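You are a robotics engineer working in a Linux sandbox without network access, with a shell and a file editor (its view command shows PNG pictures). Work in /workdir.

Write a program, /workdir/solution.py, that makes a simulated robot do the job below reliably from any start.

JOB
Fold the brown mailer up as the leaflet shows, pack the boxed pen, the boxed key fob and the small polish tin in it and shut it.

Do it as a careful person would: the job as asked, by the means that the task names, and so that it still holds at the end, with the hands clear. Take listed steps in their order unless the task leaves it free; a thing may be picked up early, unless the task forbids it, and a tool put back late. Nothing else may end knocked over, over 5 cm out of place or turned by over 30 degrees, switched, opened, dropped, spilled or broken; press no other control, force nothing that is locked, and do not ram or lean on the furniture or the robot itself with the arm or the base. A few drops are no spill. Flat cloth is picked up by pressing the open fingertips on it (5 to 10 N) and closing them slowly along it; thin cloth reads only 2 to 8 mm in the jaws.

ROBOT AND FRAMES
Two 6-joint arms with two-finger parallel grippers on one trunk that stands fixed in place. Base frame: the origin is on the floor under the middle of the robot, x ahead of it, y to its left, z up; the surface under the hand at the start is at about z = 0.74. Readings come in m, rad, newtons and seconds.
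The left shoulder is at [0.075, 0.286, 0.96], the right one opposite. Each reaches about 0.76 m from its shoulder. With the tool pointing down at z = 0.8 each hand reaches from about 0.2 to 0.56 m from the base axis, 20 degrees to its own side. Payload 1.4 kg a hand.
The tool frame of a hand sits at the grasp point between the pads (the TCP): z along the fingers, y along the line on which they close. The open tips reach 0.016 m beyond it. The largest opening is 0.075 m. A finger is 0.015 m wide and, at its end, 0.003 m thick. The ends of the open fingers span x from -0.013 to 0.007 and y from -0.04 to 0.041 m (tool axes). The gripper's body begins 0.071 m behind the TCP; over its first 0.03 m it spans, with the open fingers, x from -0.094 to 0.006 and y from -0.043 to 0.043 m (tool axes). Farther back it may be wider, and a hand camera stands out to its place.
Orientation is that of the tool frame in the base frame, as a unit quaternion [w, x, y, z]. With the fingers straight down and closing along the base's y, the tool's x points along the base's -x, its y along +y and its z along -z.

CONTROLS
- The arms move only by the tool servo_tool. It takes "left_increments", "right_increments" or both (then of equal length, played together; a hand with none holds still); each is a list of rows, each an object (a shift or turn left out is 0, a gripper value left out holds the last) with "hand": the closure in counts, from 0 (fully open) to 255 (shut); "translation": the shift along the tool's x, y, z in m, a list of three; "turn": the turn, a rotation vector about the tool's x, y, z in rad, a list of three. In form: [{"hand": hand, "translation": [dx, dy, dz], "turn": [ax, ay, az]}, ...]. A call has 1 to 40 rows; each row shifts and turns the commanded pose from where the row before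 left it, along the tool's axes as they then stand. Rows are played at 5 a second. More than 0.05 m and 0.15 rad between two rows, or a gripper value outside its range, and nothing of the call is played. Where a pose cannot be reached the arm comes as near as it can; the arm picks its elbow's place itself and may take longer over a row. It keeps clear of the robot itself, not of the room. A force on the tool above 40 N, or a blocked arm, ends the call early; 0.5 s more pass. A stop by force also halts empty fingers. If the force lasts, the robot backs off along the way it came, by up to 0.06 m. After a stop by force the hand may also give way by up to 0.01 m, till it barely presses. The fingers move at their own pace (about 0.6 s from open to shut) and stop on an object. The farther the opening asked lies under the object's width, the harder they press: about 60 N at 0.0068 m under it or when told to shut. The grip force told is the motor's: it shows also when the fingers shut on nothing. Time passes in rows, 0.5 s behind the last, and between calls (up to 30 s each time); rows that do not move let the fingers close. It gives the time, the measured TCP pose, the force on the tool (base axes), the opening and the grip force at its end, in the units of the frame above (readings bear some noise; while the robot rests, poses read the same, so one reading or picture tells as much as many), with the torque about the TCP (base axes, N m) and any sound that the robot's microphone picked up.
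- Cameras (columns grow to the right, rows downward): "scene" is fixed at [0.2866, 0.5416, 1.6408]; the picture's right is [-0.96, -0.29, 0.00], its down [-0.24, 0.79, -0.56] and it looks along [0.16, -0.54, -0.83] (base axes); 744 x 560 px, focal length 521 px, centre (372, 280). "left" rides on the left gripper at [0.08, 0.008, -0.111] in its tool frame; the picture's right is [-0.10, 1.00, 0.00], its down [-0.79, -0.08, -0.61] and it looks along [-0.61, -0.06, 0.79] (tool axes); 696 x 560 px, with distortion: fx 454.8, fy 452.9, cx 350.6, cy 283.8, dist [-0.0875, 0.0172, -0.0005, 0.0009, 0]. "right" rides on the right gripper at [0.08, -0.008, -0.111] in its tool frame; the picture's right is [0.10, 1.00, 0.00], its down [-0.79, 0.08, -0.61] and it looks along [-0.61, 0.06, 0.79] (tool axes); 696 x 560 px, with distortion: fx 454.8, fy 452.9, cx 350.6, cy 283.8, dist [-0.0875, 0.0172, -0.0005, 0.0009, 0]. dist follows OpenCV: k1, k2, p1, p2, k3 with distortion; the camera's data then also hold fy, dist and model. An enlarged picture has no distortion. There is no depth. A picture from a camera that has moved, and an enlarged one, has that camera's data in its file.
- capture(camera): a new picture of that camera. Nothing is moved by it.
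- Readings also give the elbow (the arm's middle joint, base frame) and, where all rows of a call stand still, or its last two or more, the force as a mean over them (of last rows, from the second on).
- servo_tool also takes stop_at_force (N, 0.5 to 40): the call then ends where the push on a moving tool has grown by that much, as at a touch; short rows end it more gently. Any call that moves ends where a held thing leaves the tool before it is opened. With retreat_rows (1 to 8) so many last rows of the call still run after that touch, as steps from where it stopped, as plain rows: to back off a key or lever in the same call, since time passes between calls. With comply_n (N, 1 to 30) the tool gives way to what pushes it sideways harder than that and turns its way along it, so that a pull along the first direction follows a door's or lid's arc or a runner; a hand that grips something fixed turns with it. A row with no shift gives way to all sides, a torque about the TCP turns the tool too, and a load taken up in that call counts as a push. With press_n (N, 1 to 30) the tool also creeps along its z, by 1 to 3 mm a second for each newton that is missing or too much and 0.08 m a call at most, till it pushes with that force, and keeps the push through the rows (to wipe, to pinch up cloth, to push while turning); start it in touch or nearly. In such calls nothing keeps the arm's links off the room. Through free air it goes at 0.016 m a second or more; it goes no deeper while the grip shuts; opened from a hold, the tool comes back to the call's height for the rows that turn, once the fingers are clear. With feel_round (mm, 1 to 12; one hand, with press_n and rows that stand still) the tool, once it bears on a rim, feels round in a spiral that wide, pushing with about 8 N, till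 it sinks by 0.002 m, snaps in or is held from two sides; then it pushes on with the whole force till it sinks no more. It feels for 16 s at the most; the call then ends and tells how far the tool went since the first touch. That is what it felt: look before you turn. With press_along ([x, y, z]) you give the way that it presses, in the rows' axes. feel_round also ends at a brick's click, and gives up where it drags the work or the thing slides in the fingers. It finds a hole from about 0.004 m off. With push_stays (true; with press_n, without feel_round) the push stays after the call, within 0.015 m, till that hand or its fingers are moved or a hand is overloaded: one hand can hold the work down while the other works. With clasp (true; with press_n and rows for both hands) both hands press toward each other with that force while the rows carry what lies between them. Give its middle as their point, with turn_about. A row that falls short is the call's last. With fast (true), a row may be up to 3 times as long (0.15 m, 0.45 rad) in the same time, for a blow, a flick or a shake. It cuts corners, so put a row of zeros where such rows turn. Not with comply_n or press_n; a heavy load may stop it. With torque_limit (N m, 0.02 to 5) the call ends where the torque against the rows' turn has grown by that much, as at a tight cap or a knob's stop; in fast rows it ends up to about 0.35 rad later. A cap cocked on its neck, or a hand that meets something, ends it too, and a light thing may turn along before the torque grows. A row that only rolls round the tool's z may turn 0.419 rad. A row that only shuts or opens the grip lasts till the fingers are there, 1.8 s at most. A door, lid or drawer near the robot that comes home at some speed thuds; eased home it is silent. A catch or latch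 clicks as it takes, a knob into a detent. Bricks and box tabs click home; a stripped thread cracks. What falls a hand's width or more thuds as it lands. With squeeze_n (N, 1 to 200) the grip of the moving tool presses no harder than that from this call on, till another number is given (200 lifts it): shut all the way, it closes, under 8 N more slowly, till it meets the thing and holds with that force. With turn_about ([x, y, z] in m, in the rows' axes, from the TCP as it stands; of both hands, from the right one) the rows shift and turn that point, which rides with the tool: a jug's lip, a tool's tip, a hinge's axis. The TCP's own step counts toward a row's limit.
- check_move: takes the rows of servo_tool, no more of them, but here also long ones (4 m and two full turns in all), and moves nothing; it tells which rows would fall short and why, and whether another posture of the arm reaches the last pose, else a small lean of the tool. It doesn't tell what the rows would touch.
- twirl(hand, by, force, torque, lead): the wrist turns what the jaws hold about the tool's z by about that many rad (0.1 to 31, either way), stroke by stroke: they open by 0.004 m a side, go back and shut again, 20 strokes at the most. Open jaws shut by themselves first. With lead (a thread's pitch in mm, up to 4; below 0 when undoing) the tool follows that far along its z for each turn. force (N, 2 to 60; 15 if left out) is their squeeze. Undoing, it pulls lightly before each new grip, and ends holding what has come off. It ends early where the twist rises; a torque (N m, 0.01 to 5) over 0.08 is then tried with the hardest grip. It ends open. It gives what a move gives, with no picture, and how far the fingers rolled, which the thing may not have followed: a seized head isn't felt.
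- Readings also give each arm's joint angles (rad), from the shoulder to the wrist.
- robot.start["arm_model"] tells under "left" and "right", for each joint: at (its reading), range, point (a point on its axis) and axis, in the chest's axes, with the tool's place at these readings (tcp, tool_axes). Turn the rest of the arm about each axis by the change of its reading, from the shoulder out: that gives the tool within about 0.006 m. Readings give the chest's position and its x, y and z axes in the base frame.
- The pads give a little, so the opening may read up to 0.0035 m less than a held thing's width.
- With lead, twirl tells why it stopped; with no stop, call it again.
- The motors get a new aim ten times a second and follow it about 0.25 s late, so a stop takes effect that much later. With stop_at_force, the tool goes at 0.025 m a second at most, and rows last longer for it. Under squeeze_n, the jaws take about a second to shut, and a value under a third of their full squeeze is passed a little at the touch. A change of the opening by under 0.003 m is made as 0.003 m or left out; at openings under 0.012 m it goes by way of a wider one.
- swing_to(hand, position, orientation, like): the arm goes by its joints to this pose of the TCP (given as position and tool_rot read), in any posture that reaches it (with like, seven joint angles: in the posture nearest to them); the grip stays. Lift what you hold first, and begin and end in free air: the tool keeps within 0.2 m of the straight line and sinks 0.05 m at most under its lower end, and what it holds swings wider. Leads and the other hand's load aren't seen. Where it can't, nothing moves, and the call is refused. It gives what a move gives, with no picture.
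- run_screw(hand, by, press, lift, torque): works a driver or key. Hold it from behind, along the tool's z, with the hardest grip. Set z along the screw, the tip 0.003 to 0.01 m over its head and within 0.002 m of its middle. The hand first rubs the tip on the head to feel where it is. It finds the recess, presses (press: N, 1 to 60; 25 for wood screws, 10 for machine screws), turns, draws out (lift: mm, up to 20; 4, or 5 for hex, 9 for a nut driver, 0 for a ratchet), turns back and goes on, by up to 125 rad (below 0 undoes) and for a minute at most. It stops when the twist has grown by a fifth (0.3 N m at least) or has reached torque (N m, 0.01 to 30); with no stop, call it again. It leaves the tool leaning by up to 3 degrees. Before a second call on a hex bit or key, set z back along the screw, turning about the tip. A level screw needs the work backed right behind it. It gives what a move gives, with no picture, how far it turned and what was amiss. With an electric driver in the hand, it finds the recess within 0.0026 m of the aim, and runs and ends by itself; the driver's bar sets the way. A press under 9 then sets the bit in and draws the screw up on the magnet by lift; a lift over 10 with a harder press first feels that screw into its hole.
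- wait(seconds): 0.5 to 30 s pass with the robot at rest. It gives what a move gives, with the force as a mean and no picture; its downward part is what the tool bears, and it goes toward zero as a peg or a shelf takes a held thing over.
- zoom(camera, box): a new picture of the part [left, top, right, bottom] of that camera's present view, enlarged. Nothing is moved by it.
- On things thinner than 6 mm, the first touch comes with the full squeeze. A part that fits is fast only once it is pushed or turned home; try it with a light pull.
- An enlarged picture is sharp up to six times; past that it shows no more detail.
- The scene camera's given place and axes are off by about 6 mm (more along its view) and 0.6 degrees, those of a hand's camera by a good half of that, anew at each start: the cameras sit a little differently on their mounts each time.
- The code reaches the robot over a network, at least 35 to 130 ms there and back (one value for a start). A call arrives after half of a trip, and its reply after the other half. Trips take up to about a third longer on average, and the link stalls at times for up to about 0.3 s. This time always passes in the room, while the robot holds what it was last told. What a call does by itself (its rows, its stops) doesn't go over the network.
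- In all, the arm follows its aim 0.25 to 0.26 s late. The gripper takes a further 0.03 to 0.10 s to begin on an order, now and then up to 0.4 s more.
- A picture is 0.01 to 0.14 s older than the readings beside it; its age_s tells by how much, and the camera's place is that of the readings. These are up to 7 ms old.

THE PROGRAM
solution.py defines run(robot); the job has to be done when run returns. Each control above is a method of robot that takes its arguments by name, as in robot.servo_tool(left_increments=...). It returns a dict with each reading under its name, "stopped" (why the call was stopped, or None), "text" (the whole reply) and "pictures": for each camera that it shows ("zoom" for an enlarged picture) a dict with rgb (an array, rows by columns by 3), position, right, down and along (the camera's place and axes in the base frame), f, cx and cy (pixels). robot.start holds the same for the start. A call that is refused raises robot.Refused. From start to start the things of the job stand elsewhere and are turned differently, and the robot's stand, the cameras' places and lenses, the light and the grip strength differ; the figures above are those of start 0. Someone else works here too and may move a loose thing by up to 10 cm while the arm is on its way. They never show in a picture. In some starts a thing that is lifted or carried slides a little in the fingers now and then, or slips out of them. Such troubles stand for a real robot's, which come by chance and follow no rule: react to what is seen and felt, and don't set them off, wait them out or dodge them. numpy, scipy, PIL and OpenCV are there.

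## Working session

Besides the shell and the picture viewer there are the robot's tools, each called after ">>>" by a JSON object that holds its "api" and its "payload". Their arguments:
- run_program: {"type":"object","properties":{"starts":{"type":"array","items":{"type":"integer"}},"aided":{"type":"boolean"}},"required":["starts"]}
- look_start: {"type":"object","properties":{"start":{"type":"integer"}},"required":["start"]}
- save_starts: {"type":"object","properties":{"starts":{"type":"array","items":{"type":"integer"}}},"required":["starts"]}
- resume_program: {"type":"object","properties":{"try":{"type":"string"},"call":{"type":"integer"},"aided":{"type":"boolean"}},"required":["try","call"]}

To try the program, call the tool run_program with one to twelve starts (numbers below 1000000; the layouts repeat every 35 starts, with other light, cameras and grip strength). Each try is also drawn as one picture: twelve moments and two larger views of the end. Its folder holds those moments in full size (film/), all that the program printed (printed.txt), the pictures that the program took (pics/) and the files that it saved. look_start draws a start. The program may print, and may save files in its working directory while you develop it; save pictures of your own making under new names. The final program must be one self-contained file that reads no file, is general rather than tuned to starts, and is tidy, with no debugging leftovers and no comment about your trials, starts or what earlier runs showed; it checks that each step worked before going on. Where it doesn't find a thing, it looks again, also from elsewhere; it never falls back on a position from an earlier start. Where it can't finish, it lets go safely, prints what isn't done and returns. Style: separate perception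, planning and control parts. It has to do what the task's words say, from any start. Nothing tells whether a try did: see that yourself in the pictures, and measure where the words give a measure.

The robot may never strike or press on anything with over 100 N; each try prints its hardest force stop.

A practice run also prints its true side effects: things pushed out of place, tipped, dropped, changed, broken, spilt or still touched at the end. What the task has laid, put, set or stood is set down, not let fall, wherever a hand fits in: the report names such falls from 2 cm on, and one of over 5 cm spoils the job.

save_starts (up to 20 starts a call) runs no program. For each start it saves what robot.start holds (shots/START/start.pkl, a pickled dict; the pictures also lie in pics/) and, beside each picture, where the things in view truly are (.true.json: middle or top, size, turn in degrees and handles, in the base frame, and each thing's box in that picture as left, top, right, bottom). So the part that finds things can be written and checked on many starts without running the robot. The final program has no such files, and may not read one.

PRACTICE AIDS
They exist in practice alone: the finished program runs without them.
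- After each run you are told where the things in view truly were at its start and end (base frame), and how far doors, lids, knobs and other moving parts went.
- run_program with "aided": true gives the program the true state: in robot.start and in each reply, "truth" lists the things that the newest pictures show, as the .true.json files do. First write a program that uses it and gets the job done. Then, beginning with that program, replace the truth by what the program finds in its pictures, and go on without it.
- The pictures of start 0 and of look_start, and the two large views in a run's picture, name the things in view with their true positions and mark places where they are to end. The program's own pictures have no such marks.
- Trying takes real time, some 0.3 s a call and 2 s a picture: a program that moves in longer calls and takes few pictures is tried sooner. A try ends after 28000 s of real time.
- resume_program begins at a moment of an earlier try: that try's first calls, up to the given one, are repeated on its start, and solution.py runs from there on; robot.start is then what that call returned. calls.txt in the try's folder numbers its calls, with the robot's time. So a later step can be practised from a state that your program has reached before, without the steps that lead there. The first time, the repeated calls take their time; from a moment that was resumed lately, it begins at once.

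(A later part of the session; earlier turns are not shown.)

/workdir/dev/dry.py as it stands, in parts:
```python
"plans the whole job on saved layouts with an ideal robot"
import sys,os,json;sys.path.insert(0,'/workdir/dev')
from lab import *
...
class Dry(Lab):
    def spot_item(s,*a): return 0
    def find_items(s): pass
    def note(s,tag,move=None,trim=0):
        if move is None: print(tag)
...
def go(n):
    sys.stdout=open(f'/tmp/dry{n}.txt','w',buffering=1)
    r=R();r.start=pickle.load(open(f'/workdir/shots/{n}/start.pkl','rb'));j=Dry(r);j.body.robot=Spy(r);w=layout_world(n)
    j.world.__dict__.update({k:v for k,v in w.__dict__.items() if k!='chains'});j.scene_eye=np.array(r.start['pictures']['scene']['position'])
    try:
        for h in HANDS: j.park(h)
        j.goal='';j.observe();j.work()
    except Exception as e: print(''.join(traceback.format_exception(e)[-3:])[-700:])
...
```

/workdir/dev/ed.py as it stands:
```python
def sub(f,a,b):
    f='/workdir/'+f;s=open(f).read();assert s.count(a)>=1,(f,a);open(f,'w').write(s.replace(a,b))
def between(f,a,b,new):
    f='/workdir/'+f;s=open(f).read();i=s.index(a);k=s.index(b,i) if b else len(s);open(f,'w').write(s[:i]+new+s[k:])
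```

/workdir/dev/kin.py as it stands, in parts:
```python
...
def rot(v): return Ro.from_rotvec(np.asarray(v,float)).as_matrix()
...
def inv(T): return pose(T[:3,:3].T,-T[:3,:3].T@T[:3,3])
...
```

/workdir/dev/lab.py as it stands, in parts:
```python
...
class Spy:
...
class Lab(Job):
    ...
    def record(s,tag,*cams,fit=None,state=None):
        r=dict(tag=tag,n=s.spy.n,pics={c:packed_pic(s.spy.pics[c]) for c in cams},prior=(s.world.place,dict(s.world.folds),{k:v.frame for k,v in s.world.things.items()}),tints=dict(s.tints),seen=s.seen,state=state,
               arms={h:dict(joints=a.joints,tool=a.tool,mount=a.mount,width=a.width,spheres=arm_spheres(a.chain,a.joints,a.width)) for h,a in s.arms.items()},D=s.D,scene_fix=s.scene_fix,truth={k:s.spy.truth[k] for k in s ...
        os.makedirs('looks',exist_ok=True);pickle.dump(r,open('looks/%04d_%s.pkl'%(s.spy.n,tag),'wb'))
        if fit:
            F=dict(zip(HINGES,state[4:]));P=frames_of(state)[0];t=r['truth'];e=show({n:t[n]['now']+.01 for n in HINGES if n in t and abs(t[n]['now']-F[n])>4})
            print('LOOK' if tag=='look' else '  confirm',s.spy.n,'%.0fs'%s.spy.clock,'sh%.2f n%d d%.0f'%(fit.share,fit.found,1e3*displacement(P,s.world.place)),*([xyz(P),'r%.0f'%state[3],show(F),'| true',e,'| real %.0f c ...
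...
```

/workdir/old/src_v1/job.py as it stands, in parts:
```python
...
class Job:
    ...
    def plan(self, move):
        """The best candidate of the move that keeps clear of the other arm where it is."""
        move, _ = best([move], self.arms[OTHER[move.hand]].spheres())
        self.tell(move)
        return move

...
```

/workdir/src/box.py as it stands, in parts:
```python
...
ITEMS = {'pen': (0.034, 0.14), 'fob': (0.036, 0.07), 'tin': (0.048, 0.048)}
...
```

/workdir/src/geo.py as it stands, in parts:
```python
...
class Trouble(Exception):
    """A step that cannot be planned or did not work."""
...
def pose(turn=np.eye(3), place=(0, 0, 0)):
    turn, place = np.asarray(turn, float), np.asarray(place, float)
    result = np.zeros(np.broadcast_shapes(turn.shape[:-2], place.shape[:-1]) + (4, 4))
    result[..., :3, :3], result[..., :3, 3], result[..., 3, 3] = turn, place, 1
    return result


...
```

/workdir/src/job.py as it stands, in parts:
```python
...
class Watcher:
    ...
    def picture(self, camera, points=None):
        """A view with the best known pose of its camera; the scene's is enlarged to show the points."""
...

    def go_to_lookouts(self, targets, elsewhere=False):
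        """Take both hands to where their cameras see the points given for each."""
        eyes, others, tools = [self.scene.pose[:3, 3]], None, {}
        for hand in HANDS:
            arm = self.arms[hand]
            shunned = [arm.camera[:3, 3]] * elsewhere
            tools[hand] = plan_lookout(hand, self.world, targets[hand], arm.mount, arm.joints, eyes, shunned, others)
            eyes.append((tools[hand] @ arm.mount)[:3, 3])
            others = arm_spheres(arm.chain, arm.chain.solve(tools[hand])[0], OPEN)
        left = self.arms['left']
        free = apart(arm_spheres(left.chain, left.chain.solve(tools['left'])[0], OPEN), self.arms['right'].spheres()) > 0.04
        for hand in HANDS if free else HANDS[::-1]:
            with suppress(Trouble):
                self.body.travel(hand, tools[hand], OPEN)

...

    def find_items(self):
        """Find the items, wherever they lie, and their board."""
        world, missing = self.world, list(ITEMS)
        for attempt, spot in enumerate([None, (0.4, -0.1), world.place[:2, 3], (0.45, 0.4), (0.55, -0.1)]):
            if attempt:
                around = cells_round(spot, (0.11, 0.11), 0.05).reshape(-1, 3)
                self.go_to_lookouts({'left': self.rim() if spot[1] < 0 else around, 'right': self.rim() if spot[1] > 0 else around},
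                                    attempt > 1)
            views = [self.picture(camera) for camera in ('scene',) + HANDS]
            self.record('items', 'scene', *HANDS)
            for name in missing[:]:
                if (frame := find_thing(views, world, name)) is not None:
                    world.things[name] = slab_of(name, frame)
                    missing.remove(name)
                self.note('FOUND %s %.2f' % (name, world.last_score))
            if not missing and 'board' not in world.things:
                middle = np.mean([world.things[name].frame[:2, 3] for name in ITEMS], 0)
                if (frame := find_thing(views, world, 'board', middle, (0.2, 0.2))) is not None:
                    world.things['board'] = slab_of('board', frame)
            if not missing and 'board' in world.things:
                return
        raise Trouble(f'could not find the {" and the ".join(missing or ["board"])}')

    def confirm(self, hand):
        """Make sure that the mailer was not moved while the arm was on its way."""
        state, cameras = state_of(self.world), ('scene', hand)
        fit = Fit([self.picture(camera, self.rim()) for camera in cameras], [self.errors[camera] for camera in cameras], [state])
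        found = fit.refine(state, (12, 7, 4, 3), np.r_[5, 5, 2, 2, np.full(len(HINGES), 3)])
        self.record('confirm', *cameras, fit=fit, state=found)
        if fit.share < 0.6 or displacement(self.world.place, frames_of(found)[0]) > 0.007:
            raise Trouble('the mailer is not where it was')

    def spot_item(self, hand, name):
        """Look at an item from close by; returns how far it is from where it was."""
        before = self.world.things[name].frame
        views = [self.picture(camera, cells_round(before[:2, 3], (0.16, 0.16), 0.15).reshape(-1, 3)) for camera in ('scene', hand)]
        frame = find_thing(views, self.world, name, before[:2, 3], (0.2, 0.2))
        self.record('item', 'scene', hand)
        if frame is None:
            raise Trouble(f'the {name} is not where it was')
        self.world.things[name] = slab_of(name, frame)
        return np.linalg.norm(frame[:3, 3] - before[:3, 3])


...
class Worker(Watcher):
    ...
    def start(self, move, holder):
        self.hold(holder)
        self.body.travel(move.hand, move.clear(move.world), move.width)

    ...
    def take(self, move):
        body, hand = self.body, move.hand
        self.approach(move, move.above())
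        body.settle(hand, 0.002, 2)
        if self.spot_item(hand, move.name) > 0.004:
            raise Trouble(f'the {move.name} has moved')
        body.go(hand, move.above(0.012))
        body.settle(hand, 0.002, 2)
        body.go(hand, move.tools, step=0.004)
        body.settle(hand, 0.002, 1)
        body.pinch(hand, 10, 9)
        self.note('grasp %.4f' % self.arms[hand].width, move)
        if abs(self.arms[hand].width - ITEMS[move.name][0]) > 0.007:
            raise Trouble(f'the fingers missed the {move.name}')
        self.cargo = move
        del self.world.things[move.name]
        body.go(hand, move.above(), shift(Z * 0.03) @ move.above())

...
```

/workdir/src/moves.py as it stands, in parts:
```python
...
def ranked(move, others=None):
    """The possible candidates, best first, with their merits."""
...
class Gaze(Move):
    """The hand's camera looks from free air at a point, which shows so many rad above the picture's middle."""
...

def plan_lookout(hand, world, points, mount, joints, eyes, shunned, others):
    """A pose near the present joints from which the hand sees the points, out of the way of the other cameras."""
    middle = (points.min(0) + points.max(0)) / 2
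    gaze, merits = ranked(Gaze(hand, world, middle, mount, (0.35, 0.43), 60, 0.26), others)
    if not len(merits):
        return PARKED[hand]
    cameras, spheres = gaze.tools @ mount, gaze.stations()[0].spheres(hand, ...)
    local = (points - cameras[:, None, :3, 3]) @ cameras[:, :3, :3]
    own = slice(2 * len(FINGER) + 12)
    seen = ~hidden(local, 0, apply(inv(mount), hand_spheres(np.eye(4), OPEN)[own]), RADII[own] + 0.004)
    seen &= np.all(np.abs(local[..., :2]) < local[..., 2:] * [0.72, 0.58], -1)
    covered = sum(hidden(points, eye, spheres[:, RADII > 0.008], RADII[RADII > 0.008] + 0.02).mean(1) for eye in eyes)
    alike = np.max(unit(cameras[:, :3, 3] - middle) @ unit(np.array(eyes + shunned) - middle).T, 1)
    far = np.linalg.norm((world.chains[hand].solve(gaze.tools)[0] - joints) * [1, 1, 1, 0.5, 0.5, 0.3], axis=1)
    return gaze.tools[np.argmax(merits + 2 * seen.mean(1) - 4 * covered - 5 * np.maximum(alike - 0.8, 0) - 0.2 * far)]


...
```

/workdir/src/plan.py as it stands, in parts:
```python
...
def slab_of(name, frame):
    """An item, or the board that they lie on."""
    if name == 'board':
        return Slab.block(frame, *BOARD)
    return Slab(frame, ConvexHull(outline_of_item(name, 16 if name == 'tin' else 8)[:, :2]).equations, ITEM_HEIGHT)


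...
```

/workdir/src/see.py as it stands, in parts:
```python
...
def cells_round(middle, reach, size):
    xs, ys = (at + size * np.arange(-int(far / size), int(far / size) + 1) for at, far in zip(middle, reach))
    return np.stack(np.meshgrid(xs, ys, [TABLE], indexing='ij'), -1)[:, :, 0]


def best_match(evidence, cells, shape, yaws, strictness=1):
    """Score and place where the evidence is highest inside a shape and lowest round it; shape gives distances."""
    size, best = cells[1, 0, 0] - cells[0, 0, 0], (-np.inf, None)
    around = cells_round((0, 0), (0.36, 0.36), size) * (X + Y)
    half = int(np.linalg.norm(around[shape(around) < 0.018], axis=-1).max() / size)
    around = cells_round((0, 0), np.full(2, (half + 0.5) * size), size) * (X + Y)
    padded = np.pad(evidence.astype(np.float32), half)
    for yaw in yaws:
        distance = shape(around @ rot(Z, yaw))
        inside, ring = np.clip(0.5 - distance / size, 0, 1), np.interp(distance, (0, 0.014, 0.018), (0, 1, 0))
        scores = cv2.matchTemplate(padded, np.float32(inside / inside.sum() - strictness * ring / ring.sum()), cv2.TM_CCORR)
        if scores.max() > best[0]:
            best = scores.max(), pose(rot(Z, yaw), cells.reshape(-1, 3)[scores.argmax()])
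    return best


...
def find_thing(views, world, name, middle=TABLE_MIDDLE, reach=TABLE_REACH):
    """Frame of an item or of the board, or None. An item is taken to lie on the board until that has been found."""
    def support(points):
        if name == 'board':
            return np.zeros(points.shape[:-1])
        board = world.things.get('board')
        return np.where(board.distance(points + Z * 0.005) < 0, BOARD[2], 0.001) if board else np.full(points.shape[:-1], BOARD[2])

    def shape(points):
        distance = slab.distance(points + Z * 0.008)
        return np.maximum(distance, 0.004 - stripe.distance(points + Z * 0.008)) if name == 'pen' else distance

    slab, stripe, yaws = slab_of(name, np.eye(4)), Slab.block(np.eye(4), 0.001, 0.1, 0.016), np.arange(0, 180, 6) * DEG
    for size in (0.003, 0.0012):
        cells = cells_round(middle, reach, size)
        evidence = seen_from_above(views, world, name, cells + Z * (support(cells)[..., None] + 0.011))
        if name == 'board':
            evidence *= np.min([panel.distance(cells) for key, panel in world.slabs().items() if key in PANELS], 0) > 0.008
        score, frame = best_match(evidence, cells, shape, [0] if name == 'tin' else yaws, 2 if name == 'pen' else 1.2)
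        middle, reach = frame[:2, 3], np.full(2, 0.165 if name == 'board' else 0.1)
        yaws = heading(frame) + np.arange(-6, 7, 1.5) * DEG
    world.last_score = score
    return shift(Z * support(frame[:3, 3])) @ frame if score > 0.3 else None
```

```bash
cd /workdir; python3 - <<'E'
import sys;sys.path.insert(0,'/workdir/dev')
from ed import *
J='src/job.py';M='src/moves.py';P='src/plan.py';S='src/see.py';C='src/ctl.py'
between(J,'    def find_items(self):','    def confirm','''    def find_items(self):
        """Find the items, wherever they lie, and their board."""
        world, missing = self.world, list(ITEMS)
        box, board = world.place[:2, 3], world.things['board'].frame[:2, 3] if 'board' in world.things else (0.38, -0.12)
        for attempt, spots in enumerate([(box, board), (box, board), ((0.45, 0.42), box), ((0.3, 0.2), (0.5, -0.05))]):
            self.go_to_lookouts({hand: cells_round(spot, (0.07, 0.11), 0.05).reshape(-1, 3) for hand, spot in zip(HANDS, spots)},
                                attempt == 1, 30)
            views = [self.picture(camera) for camera in ('scene',) + HANDS]
            self.record('items', 'scene', *HANDS)
            for name in missing[:]:
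                if (frame := find_thing(views, world, name)) is not None:
                    world.things[name] = slab_of(name, frame)
                    missing.remove(name)
                self.note('FOUND %s %.2f' % (name, world.last_score))
            if not missing and 'board' not in world.things:
                board = np.mean([world.things[name].frame[:2, 3] for name in ITEMS], 0)
                if (frame := find_thing(views, world, 'board', board, (0.2, 0.2))) is not None:
                    world.things['board'] = slab_of('board', frame)
            if not missing and 'board' in world.things:
                return
        raise Trouble(f'could not find the {" and the ".join(missing or ["board"])}')

''')
sub(J,"def go_to_lookouts(self, targets, elsewhere=False):","def go_to_lookouts(self, targets, elsewhere=False, steepest=60):")
sub(J,"plan_lookout(hand, self.world, targets[hand], arm.mount, arm.joints, eyes, shunned, others)","plan_lookout(arm, self.world, targets[hand], steepest, eyes, shunned, others)")
sub(M,"def plan_lookout(hand, world, points, mount, joints, eyes, shunned, others):","def plan_lookout(arm, world, points, steepest, eyes, shunned, others):")
sub(M,'''    middle = (points.min(0) + points.max(0)) / 2
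    gaze, merits = ranked(Gaze(hand, world, middle, mount, (0.35, 0.43), 60, 0.26), others)''','''    hand, mount, joints, middle = arm.hand, arm.mount, arm.joints, (points.min(0) + points.max(0)) / 2
    gaze, merits = ranked(Gaze(hand, world, middle, mount, (0.35, 0.43), steepest, 0.26), others)''')
sub(J,'"""Look at an item from close by; returns how far it is from where it was."""','"""Look at an item from close by; returns the motion from where it was thought to be."""')
sub(J,'''        self.world.things[name] = slab_of(name, frame)
        return np.linalg.norm(frame[:3, 3] - before[:3, 3])
''','''        if frame[:3, 0] @ before[:3, 0] < 0:
            frame = frame @ pose(rot(Z, np.pi))
        self.world.things[name] = slab_of(name, frame)
        self.note('spotted %s %.2f %s' % (name, self.world.last_score, np.array(gap(frame, before)) * [1e3, 57]))
        if np.any(np.greater(gap(frame, before), (0.015, 0.2))):
            raise Trouble(f'the {name} has moved')
        return frame @ inv(before)
''')
sub(J,"""        if self.spot_item(hand, move.name) > 0.004:
            raise Trouble(f'the {move.name} has moved')
""","""        move.tools = self.spot_item(hand, move.name) @ move.tools
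""")
sub(S,"if score > 0.3 else None","if score > (0.3 if name == 'board' else 0.4) else None")
sub(S,"def best_match(evidence, cells, shape, yaws, strictness=1):","def best_match(evidence, cells, shape, yaws, strictness=1.0):")
sub('dev/dry.py',"def spot_item(s,*a): return 0","def spot_item(s,*a): return np.eye(4)")
sub('dev/dry.py',"j=Dry(r);j.body.robot=Spy(r);","j=Dry(r);")
sub('dev/dry.py',"j.scene_eye=np.array(r.start['pictures']['scene']['position'])","")
E
(timeout 500 python3 dev/dry.py 17 9; cut -c1-150 /tmp/dry17.txt | grep -v "^  place" | tail -75; tail -4 /tmp/dry9.txt| cut -c1-200)
```

```text
    Ear left 154 z [-0.1 -8.  -6. ] x [-8.5 -3.1  4.2] spot [ 90. 139.   0.] f0.12
    Press right 0 z [ 2.4  3.5 -9.1] x [-9.5  2.8 -1.5] spot [-10.  30.   3.] f0.00
LOOK 427s (0.420 0.145 5.0) FW77 BW71 L9 LBE85 RFE85 RBE85 cpu 55 [ 34.7  14.5 120.3] [ 35.4 -14.7 116.9]
PLAN fold in the left front ear 0.61
    Ear left 154 z [ 4.7 -4.  -7.9] x [-0.1 -9.   4.4] spot [-90. 139.   0.] f0.34
    Press right 0 z [ 1.6  5.9 -7.9] x [-9.5  3.   0.3] spot [-30.  30.   3.] f0.00
LOOK 470s (0.420 0.145 5.0) FW77 BW71 L9 LFE85 LBE85 RFE85 RBE85 cpu 61 [ 34.8  14.5 120.3] [ 37.1  -9.3 111.2]
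PLAN fold up the right wall 1.06
    Hook right 30 z [ 1.1  2.3 -9.7] x [-9.9  1.1 -0.8] spot [ -30. -249.    0.] f0.60
    Press left 0 z [ 0.9 -2.  -9.8] x [-8.4  5.1 -1.8] spot [-30.  30.   3.] f0.00
LOOK 503s (0.420 0.145 5.0) FW77 BW71 L9 LFE85 LBE85 RFE85 RBE85 RWT16 cpu 62 [ 34.8  14.6 120.3] [ 35.5 -14.6 116.9]
PLAN fold up the right wall 0.55
    Hook right 105 z [ 3.8  4.4 -8.1] x [-9.2  2.5 -3. ] spot [ -30. -249.    0.] f0.15
    Press left 0 z [ 0.5 -6.1 -7.9] x [-9.9 -1.2  0.2] spot [-30. -30.   3.] f0.00
LOOK 543s (0.420 0.145 5.0) FW77 BW71 L9 LFE85 LBE85 RFE85 RBE85 ROW47 RWT16 cpu 65 [ 26.3  17.6 116.8] [ 37.1  -6.2 111.2]
PLAN fold up the left wall 1.23
    Hook left 30 z [ 0.2 -2.4 -9.7] x [-10.   -0.9  -0. ] spot [-30. 249.   0.] f0.90
    Press right 0 z [ 1.6  5.9 -7.9] x [-9.5 -1.2 -2.8] spot [-30.  30.   3.] f0.00
LOOK 580s (0.420 0.145 5.0) FW77 BW71 L9 LFE85 LBE85 LWT16 RFE85 RBE85 ROW47 RWT16 cpu 67 [ 26.3  17.4 116.8] [ 37.1  -6.4 111.2]
PLAN fold up the left wall 0.77
    Hook left 76 z [-0.  -5.  -8.7] x [-10.   0.   0.] spot [-30. 249.   0.] f0.30
    Press right 0 z [ 1.6  5.9 -7.9] x [-9.5  3.   0.3] spot [-30.  30.   3.] f0.00
LOOK 620s (0.420 0.145 5.0) FW77 BW71 L9 LFE85 LBE85 LOW38 LWT16 RFE85 RBE85 ROW47 RWT16 cpu 71 [ 34.8  15.3 120.3] [ 37.1  -8.5 111.2]
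PLAN fold up the back wall 0.74
    Hook left 91 z [ 0.2 -2.6 -9.7] x [ 0.6 -9.6  2.6] spot [234.5 119.5   0. ] f0.00
    Press right 0 z [ 5.   3.5 -7.9] x [-8.4 -0.3 -5.4] spot [-10.  30.   3.] f0.00
LOOK 660s (0.420 0.145 5.0) FW77 BW78 L9 LFE85 LBE85 LOW38 LWT16 RFE85 RBE85 ROW47 RWT16 cpu 72 [ 33.4  15.3 120.5] [ 35.6  -8.5 111.5]
PLAN roll the right inner wall over 0.68
    Roll right 228 z [ 7.4 -0.  -6.7] x [-6.7 -0.  -7.4] spot [  15. -228.    0.] f0.00
    FrontClamp left 0 z [ 0.3 -3.8 -9.2] x [ 0.   9.2 -3.8] spot [-63.  50.  46.] f0.00
LOOK 713s (0.420 0.145 5.0) FW88 BW88 L9 LFE85 LBE85 LOW38 LWT16 RFE88 RBE88 ROW90 RWT90 RIW90 cpu 73 [ 32.8  17.5 120.6] [ 23.3 -14.8 108.2]
PLAN bend the lid back -inf
PLAN drag 0.00
    Clamp right 0 z [ 6.1  0.  -7.9] x [-7.9  0.  -6.1] spot [   0. -100.   48.] f0.00
LOOK 742s (0.420 0.205 5.0) FW88 BW88 L9 LFE85 LBE85 LOW38 LWT16 RFE88 RBE88 ROW90 RWT90 RIW90 cpu 78 [ 24.4  23.5 117.1] [ 33.6 -12.8 108.2]
PLAN bend the lid back 0.34
    Recline left -14 z [ 7.1 -6.2 -3.2] x [ 3.1  6.9 -6.5] spot [220.   0.   3.] f0.29
    Clamp right 0 z [ 8.7  0.  -5. ] x [-5.   0.  -8.7] spot [ -10. -100.   56.] f0.00
LOOK 784s (0.420 0.205 5.0) FW88 BW88 L-3 LFE85 LBE85 LOW38 LWT16 RFE88 RBE88 ROW90 RWT90 RIW90 cpu 80 [ 25.   23.5 117.1] [ 45.3 -13.6 108.3]
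PLAN roll the left inner wall over 0.96
    Roll left 228 z [ 7.1  0.  -7.1] x [-7.1 -0.  -7.1] spot [ 25. 228.   0.] f0.00
    Clamp right 0 z [ 6.1  0.  -7.9] x [-7.9  0.  -6.1] spot [   0. -100.   48.] f0.00
LOOK 845s (0.420 0.205 5.0) FW88 BW88 L-3 LFE88 LBE88 LOW90 LWT90 LIW90 RFE88 RBE88 ROW90 RWT90 RIW90 cpu 81 [ 18.3  16.6 111.5] [ 35.9  -2.7 111.5]
PLAN fold the right lid wing 0.72
    Wing right 128 z [ 0. 10.  0.] x [ -0.8  -0.  -10. ] spot [ 192. -139.    0.] f0.00
    Clamp left 0 z [ 6.1  0.  -7.9] x [-7.9  0.  -6.1] spot [  0. 100.  48.] f0.00
LOOK 890s (0.420 0.205 5.0) FW88 BW88 L-3 LFE88 LBE88 LOW90 LWT90 LIW90 RFE88 RBE88 RLWg95 ROW90 RWT90 RIW90 cpu 82 [ 25.2  23.  117.1] [ 45.4 -14.2 1
PLAN fold the left lid wing -inf
PLAN drag 0.00
    Clamp left 0 z [ 5.   0.  -8.7] x [-8.7  0.  -5. ] spot [-10. 100.  48.] f0.00
LOOK 910s (0.408 0.175 20.0) FW88 BW88 L-3 LFE88 LBE88 LOW90 LWT90 LIW90 RFE88 RBE88 RLWg95 ROW90 RWT90 RIW90 cpu 83 [ 23.7  20.  117.1] [ 44.  -17.2 
PLAN fold the left lid wing 0.31
    Wing left 128 z [-0.4 -8.7 -5. ] x [ 0.7 -5.   8.6] spot [192. 139.   0.] f0.00
    Clamp right 0 z [ 7.9  0.  -6.1] x [-6.1  0.  -7.9] spot [ -20. -100.   56.] f0.00
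LOOK 961s (0.408 0.175 20.0) FW88 BW88 L-3 LFE88 LBE88 LLWg95 LOW90 LWT90 LIW90 RFE88 RBE88 RLWg95 ROW90 RWT90 RIW90 cpu 84 [ 16.8  13.  111.5] [ 32.9
PLAN fold the tuck flap 0.39
    Flap left 120 z [-0.6 -7.1 -7. ] x [-0.6  7.1 -7. ] spot [280.    0.    1.5] f0.00
    Clamp right 0 z [ 7.9  0.  -6.1] x [-6.1  0.  -7.9] spot [ -10. -100.   56.] f0.00
LOOK 1004s (0.408 0.175 20.0) FW88 BW88 L-29 TF65 LFE88 LBE88 LLWg95 LOW90 LWT90 LIW90 RFE88 RBE88 RLWg95 ROW90 RWT90 RIW90 cpu 84 [ 25.9  18.  115.8]
PLAN pack the pen 2.37
    Take right {'pitch': -7.5, 'liking': -0.015}
    Put right {'pitch': -7.5, 'liking': 1.821}
LOOK 1046s (0.408 0.175 20.0) FW88 BW88 L-29 TF65 LFE88 LBE88 LLWg95 LOW90 LWT90 LIW90 RFE88 RBE88 RLWg95 ROW90 RWT90 RIW90 cpu 86 [ 25.9  18.  115.8]
PLAN pack the fob 0.83
    Take right {'pitch': -22.5, 'liking': -0.045}
    Put right {'pitch': -22.5, 'liking': 0.554}
LOOK 1086s (0.408 0.175 20.0) FW88 BW88 L-29 TF65 LFE88 LBE88 LLWg95 LOW90 LWT90 LIW90 RFE88 RBE88 RLWg95 ROW90 RWT90 RIW90 cpu 87 [ 25.9  18.  115.8]
PLAN pack the tin 0.62
    Take right {'pitch': -22.5, 'liking': -0.045}
    Put right {'pitch': -22.5, 'liking': -0.091}
LOOK 1127s (0.408 0.175 20.0) FW88 BW88 L-29 TF65 LFE88 LBE88 LLWg95 LOW90 LWT90 LIW90 RFE88 RBE88 RLWg95 ROW90 RWT90 RIW90 cpu 88 [ 25.9  18.  115.8]
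PLAN shut the lid 1.06
    Shut left {'lean': -15.0, 'facing': 1, 'first': 20, 'upright': -10, 'spot': [0.0, 0.0, 0.0], 'liking': 0.215}
LOOK 1165s (0.408 0.175 20.0) FW88 BW88 L90 TF90 LFE88 LBE88 LLWg95 LOW90 LWT90 LIW90 RFE88 RBE88 RLWg95 ROW90 RWT90 RIW90 cpu 88 [ 19.7   4.5 102.7] 
DONE
PLAN shut the lid 1.06
    Shut left {'lean': -15.0, 'facing': 1, 'first': 20, 'upright': -10, 'spot': [0.0, 0.0, 0.0], 'liking': 0.215}
LOOK 1109s (0.408 0.175 20.0) FW88 BW88 L90 TF90 LFE88 LBE88 LLWg95 LOW90 LWT90 LIW90 RFE88 RBE88 RLWg95 ROW90 RWT90 RIW90 cpu 83 [ 22.4  41.8 108.3] [ 35.2   7.9 119.5]
DONE
```

```bash
cd /workdir && ls && wc -l src/*.py dev/*.py && cat snap.sh && cat dev/lab.py
```

```text
dev
last.sh
old
pics
runs
shots
snap
snap.sh
solution.py
src
start0
    80 src/box.py
   223 src/ctl.py
   228 src/geo.py
   594 src/job.py
   853 src/moves.py
   279 src/plan.py
   457 src/see.py
    51 dev/dry.py
     4 dev/ed.py
    48 dev/ev.py
    18 dev/ev2.py
    50 dev/exp1.py
    20 dev/exp2.py
    36 dev/feas.py
    66 dev/kin.py
   104 dev/lab.py
    30 dev/layouts.py
    61 dev/model.py
     9 dev/mont.py
    10 dev/top.py
   121 dev/vis.py
  3342 total
#!/bin/bash
# usage: snap.sh 'body of run'
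d=/workdir/snap/$(date +%d%H%M%S); mkdir -p $d; cp -r /workdir/src /workdir/dev $d/
printf "import sys; sys.path.insert(0,'$d/dev')\nfrom lab import *\n@quiet\ndef run(robot):\n%s\n" "$1" > /workdir/solution.py; python3 -c "import sys;sys.path.insert(0,'/workdir');import solution" && echo ok $d
import os;os.environ['OMP_NUM_THREADS']=os.environ['OPENBLAS_NUM_THREADS']='1'
import sys,pickle,traceback,functools,time
HERE=os.path.dirname(os.path.dirname(os.path.abspath(__file__)));sys.path.insert(0,HERE+'/src');sys.path.insert(0,HERE+'/dev')
from job import *
cv2.setNumThreads(1)
np.set_printoptions(precision=1,suppress=True,linewidth=220)
SHORT={n:''.join(w[0] for w in n.split()).upper()+('g' if 'wing' in n else '') for n in PANELS}
NAMES={'pen':'boxed pen','fob':'boxed key fob','tin':'small polish tin'}
JOBS=[];MID={n:np.r_[(p.outline.max(0)+p.outline.min(0))/2,CARD/2] for n,p in PANELS.items()}
def show(folds): return ' '.join('%s%.0f'%(SHORT[n],a) for n,a in folds.items() if abs(a)>1.5)
def xyz(P): return '(%.3f %.3f %.1f)'%(*P[:2,3],heading(P)/DEG)
class Spy:
    "counts calls and keeps the truth and the last pictures"
    def __init__(s,robot,n=0,truth=None):
        s.robot=robot;s.n=n;s.truth=truth or {};s.start=robot.start;s.Refused=robot.Refused;s.fresh=set();s.pics={};s.note(robot.start)
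    def note(s,r):
        s.clock=r.get('clock',s.__dict__.get('clock',0))
        for t in r.get('truth') or []: k=t['name'].replace('brown mailer ','');s.truth[k]=t;s.fresh.add(k)
    def __getattr__(s,name):
        def f(**kw):
            if name not in('capture','zoom'): s.fresh=set()
            s.n+=1;r=getattr(s.robot,name)(**kw);s.note(r);s.last=r
            if name in('capture','zoom'): s.pics[kw['camera']]=r['pictures']['zoom' if name=='zoom' else kw['camera']]
            big={h:int(np.linalg.norm(r[h+'_force'])) for h in HANDS if h+'_force' in r and np.linalg.norm(r[h+'_force'])>30}
            if big: print('   FORCE',s.n,big)
            if r.get('heard'): print('   SOUND',s.n,r.get('heard'))
            for k,v in r.items():
                if v and ('out of reach' in k or k=='stopped'): print('   !!',s.n,k,str(v)[:200])
            return r
        return f
def packed_pic(p):
    q=dict(p);q['rgb']=cv2.imencode('.jpg',np.ascontiguousarray(p['rgb'][...,::-1]),[cv2.IMWRITE_JPEG_QUALITY,98,cv2.IMWRITE_JPEG_SAMPLING_FACTOR,cv2.IMWRITE_JPEG_SAMPLING_FACTOR_444])[1];return q
def unpacked_pic(p):
    q=dict(p);q['rgb']=np.ascontiguousarray(cv2.imdecode(p['rgb'],1)[...,::-1]);return q
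class Lab(Job):
    D=np.eye(4);k=0;looks=0
    @property
    def spy(s): return s.body.robot
    def __init__(s,robot):
        super().__init__(robot);s.body.robot=Spy(robot);JOBS.append(s)
    def note(s,tag,move=None,trim=0):
        e=''
        if move is not None:
            a=s.arms[move.hand];e=s.world.place[:3,:3].T@(a.error()+trim)*1e3
            e='%s F%s k%.1f'%(e,s.world.place[:3,:3].T@a.felt(),getattr(move,'stiffer',0));t=s.spy.truth
            e+=' '+show({n:t[n]['now'] for n in PANELS if n in s.spy.fresh and (n in carried(getattr(move,'name',0) if getattr(move,'name',0) in PANELS else 'lid') or n in('front wall','back wall'))})
        print(' ',tag,s.spy.n,'%.0fs'%s.spy.clock,e)
    def record(s,tag,*cams,fit=None,state=None):
        r=dict(tag=tag,n=s.spy.n,pics={c:packed_pic(s.spy.pics[c]) for c in cams},prior=(s.world.place,dict(s.world.folds),{k:v.frame for k,v in s.world.things.items()}),tints=dict(s.tints),seen=s.seen,state=state,
               arms={h:dict(joints=a.joints,tool=a.tool,mount=a.mount,width=a.width,spheres=arm_spheres(a.chain,a.joints,a.width)) for h,a in s.arms.items()},D=s.D,scene_fix=s.scene_fix,truth={k:s.spy.truth[k] for k in s.spy.fresh})
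        os.makedirs('looks',exist_ok=True);pickle.dump(r,open('looks/%04d_%s.pkl'%(s.spy.n,tag),'wb'))
        if fit:
            F=dict(zip(HINGES,state[4:]));P=frames_of(state)[0];t=r['truth'];e=show({n:t[n]['now']+.01 for n in HINGES if n in t and abs(t[n]['now']-F[n])>4})
            print('LOOK' if tag=='look' else '  confirm',s.spy.n,'%.0fs'%s.spy.clock,'sh%.2f n%d d%.0f'%(fit.share,fit.found,1e3*displacement(P,s.world.place)),*([xyz(P),'r%.0f'%state[3],show(F),'| true',e,'| real %.0f cpu %.0f'%(time.time()-T0,time.process_time())] if tag=='look' else []))
    def find_items(s):
        super().find_items();s.save('%04d'%s.spy.n,False);print('ITEMS',*['%s %s'%(k,xyz(v.frame)) for k,v in s.world.things.items() if k!='leaflet'],s.world.packed())
    def observe(s,*a):
        super().observe(*a);s.save('%04d'%s.spy.n,False)
    def work(s):
        for k,step in enumerate(s.steps()):
            if k>=s.k: s.k=k;s.achieve(step)
        for h in HANDS: s.park(h)
        print('DONE')
    def save(s,name,say=True):
        spy=s.spy;s.body.robot=None;os.makedirs('ck',exist_ok=True);d={k:v for k,v in s.__dict__.items() if k!='scene'}
        d['scene']=View.__new__(View);d['scene'].__dict__.update({k:getattr(s.scene,k) for k in('pose','focal','centre','size')})
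        pickle.dump((d,spy.n,spy.truth),open(f'ck/{name}.pkl','wb'));s.body.robot=spy
        if say: print('CK',name,spy.n)
    def tell(s,goal,score,*moves):
        print('PLAN',goal,'%.2f'%score)
        for m in moves:
            if not hasattr(m,'turn') or not hasattr(m,'spot'): print('   ',type(m).__name__,m.hand,{k:np.round(getattr(m,k),3).tolist() for k in m.varied if np.size(getattr(m,k))<4});continue
            R=m.turn if isinstance(m,Clamp) else s.world.place[:3,:3].T@m.turn
            print('   ',type(m).__name__,m.hand,'%.0f'%getattr(m,'end',0),'z',R[:,2]*10,'x',R[:,0]*10,'spot',m.spot*1e3,'f%.2f'%np.linalg.norm(getattr(m,'follow',0)))
T0=time.time()
def restore(robot,path,cls=Lab):
    d,n,truth=pickle.load(open('/workdir/runs/'+path,'rb'));j=cls.__new__(cls);j.__dict__.update(d);j.body.robot=Spy(robot,n,truth);JOBS.append(j);return j
def quiet(f):
    @functools.wraps(f)
    def g(robot):
        global T0
        out=sys.stdout;sys.stdout=open('log.txt','w',buffering=1);T0=time.time();print(os.getcwd(),time.ctime())
        try: f(robot)
        except Exception as e:
            print(''.join(traceback.format_exception(e)[-4:])[-900:]);out.write('EXC '+repr(e)[:200]+'\n')
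            for j in JOBS[-1:]: j.save('fail')
        finally: print('real %.0f cpu %.0f'%(time.time()-T0,time.process_time()));sys.stdout=out
    return g
def load(path):
    d,n,truth=pickle.load(open('/workdir/runs/'+path,'rb'));j=Lab.__new__(Lab);j.__dict__.update(d);j.truth=truth;return j
def why(move,n=3,others=None):
    "the limiting item of the best candidates"
    h=move.hand;st=move.stations();ch=st[0].world.chains[h];sol=[ch.solve(s.tools) for s in st];mg=np.min([m for q,m in sol],0)
    me=rate(h,st,others);print('cands',len(mg),'reachable',(mg>.05).sum(),'ok',(me>GOOD_ENOUGH).sum())
    for k in np.argsort(-np.where(mg>.05,2+me,mg))[:n]:
        items=[]
        for i,s in enumerate(st):
            sp=s.spheres(h,k);touch,reach=s.contact+((),.02)[len(s.contact):]
            D={name:sl.distance(sp)-RADII for name,sl in s.world.slabs().items()};D['table']=sp[:,2]-TABLE-RADII;D['stand']=STAND.distance(sp)-RADII+(DEPTHS<-.5)
            for name,d in D.items():
                if name in touch: d=np.where(DEPTHS>TIP-reach,d+1,d)
                items.append((d.min(),i,name,DEPTHS[d.argmin()]))
        R=st[-1].world.place[:3,:3].T@st[0].tools[k][:3,:3];w=min(items)
        print('  merit %.2f margin %.2f z'%(me[k],mg[k]),R[:,2]*10,'x',R[:,0]*10,'%.4f st%d %s depth %.3f'%w)
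```

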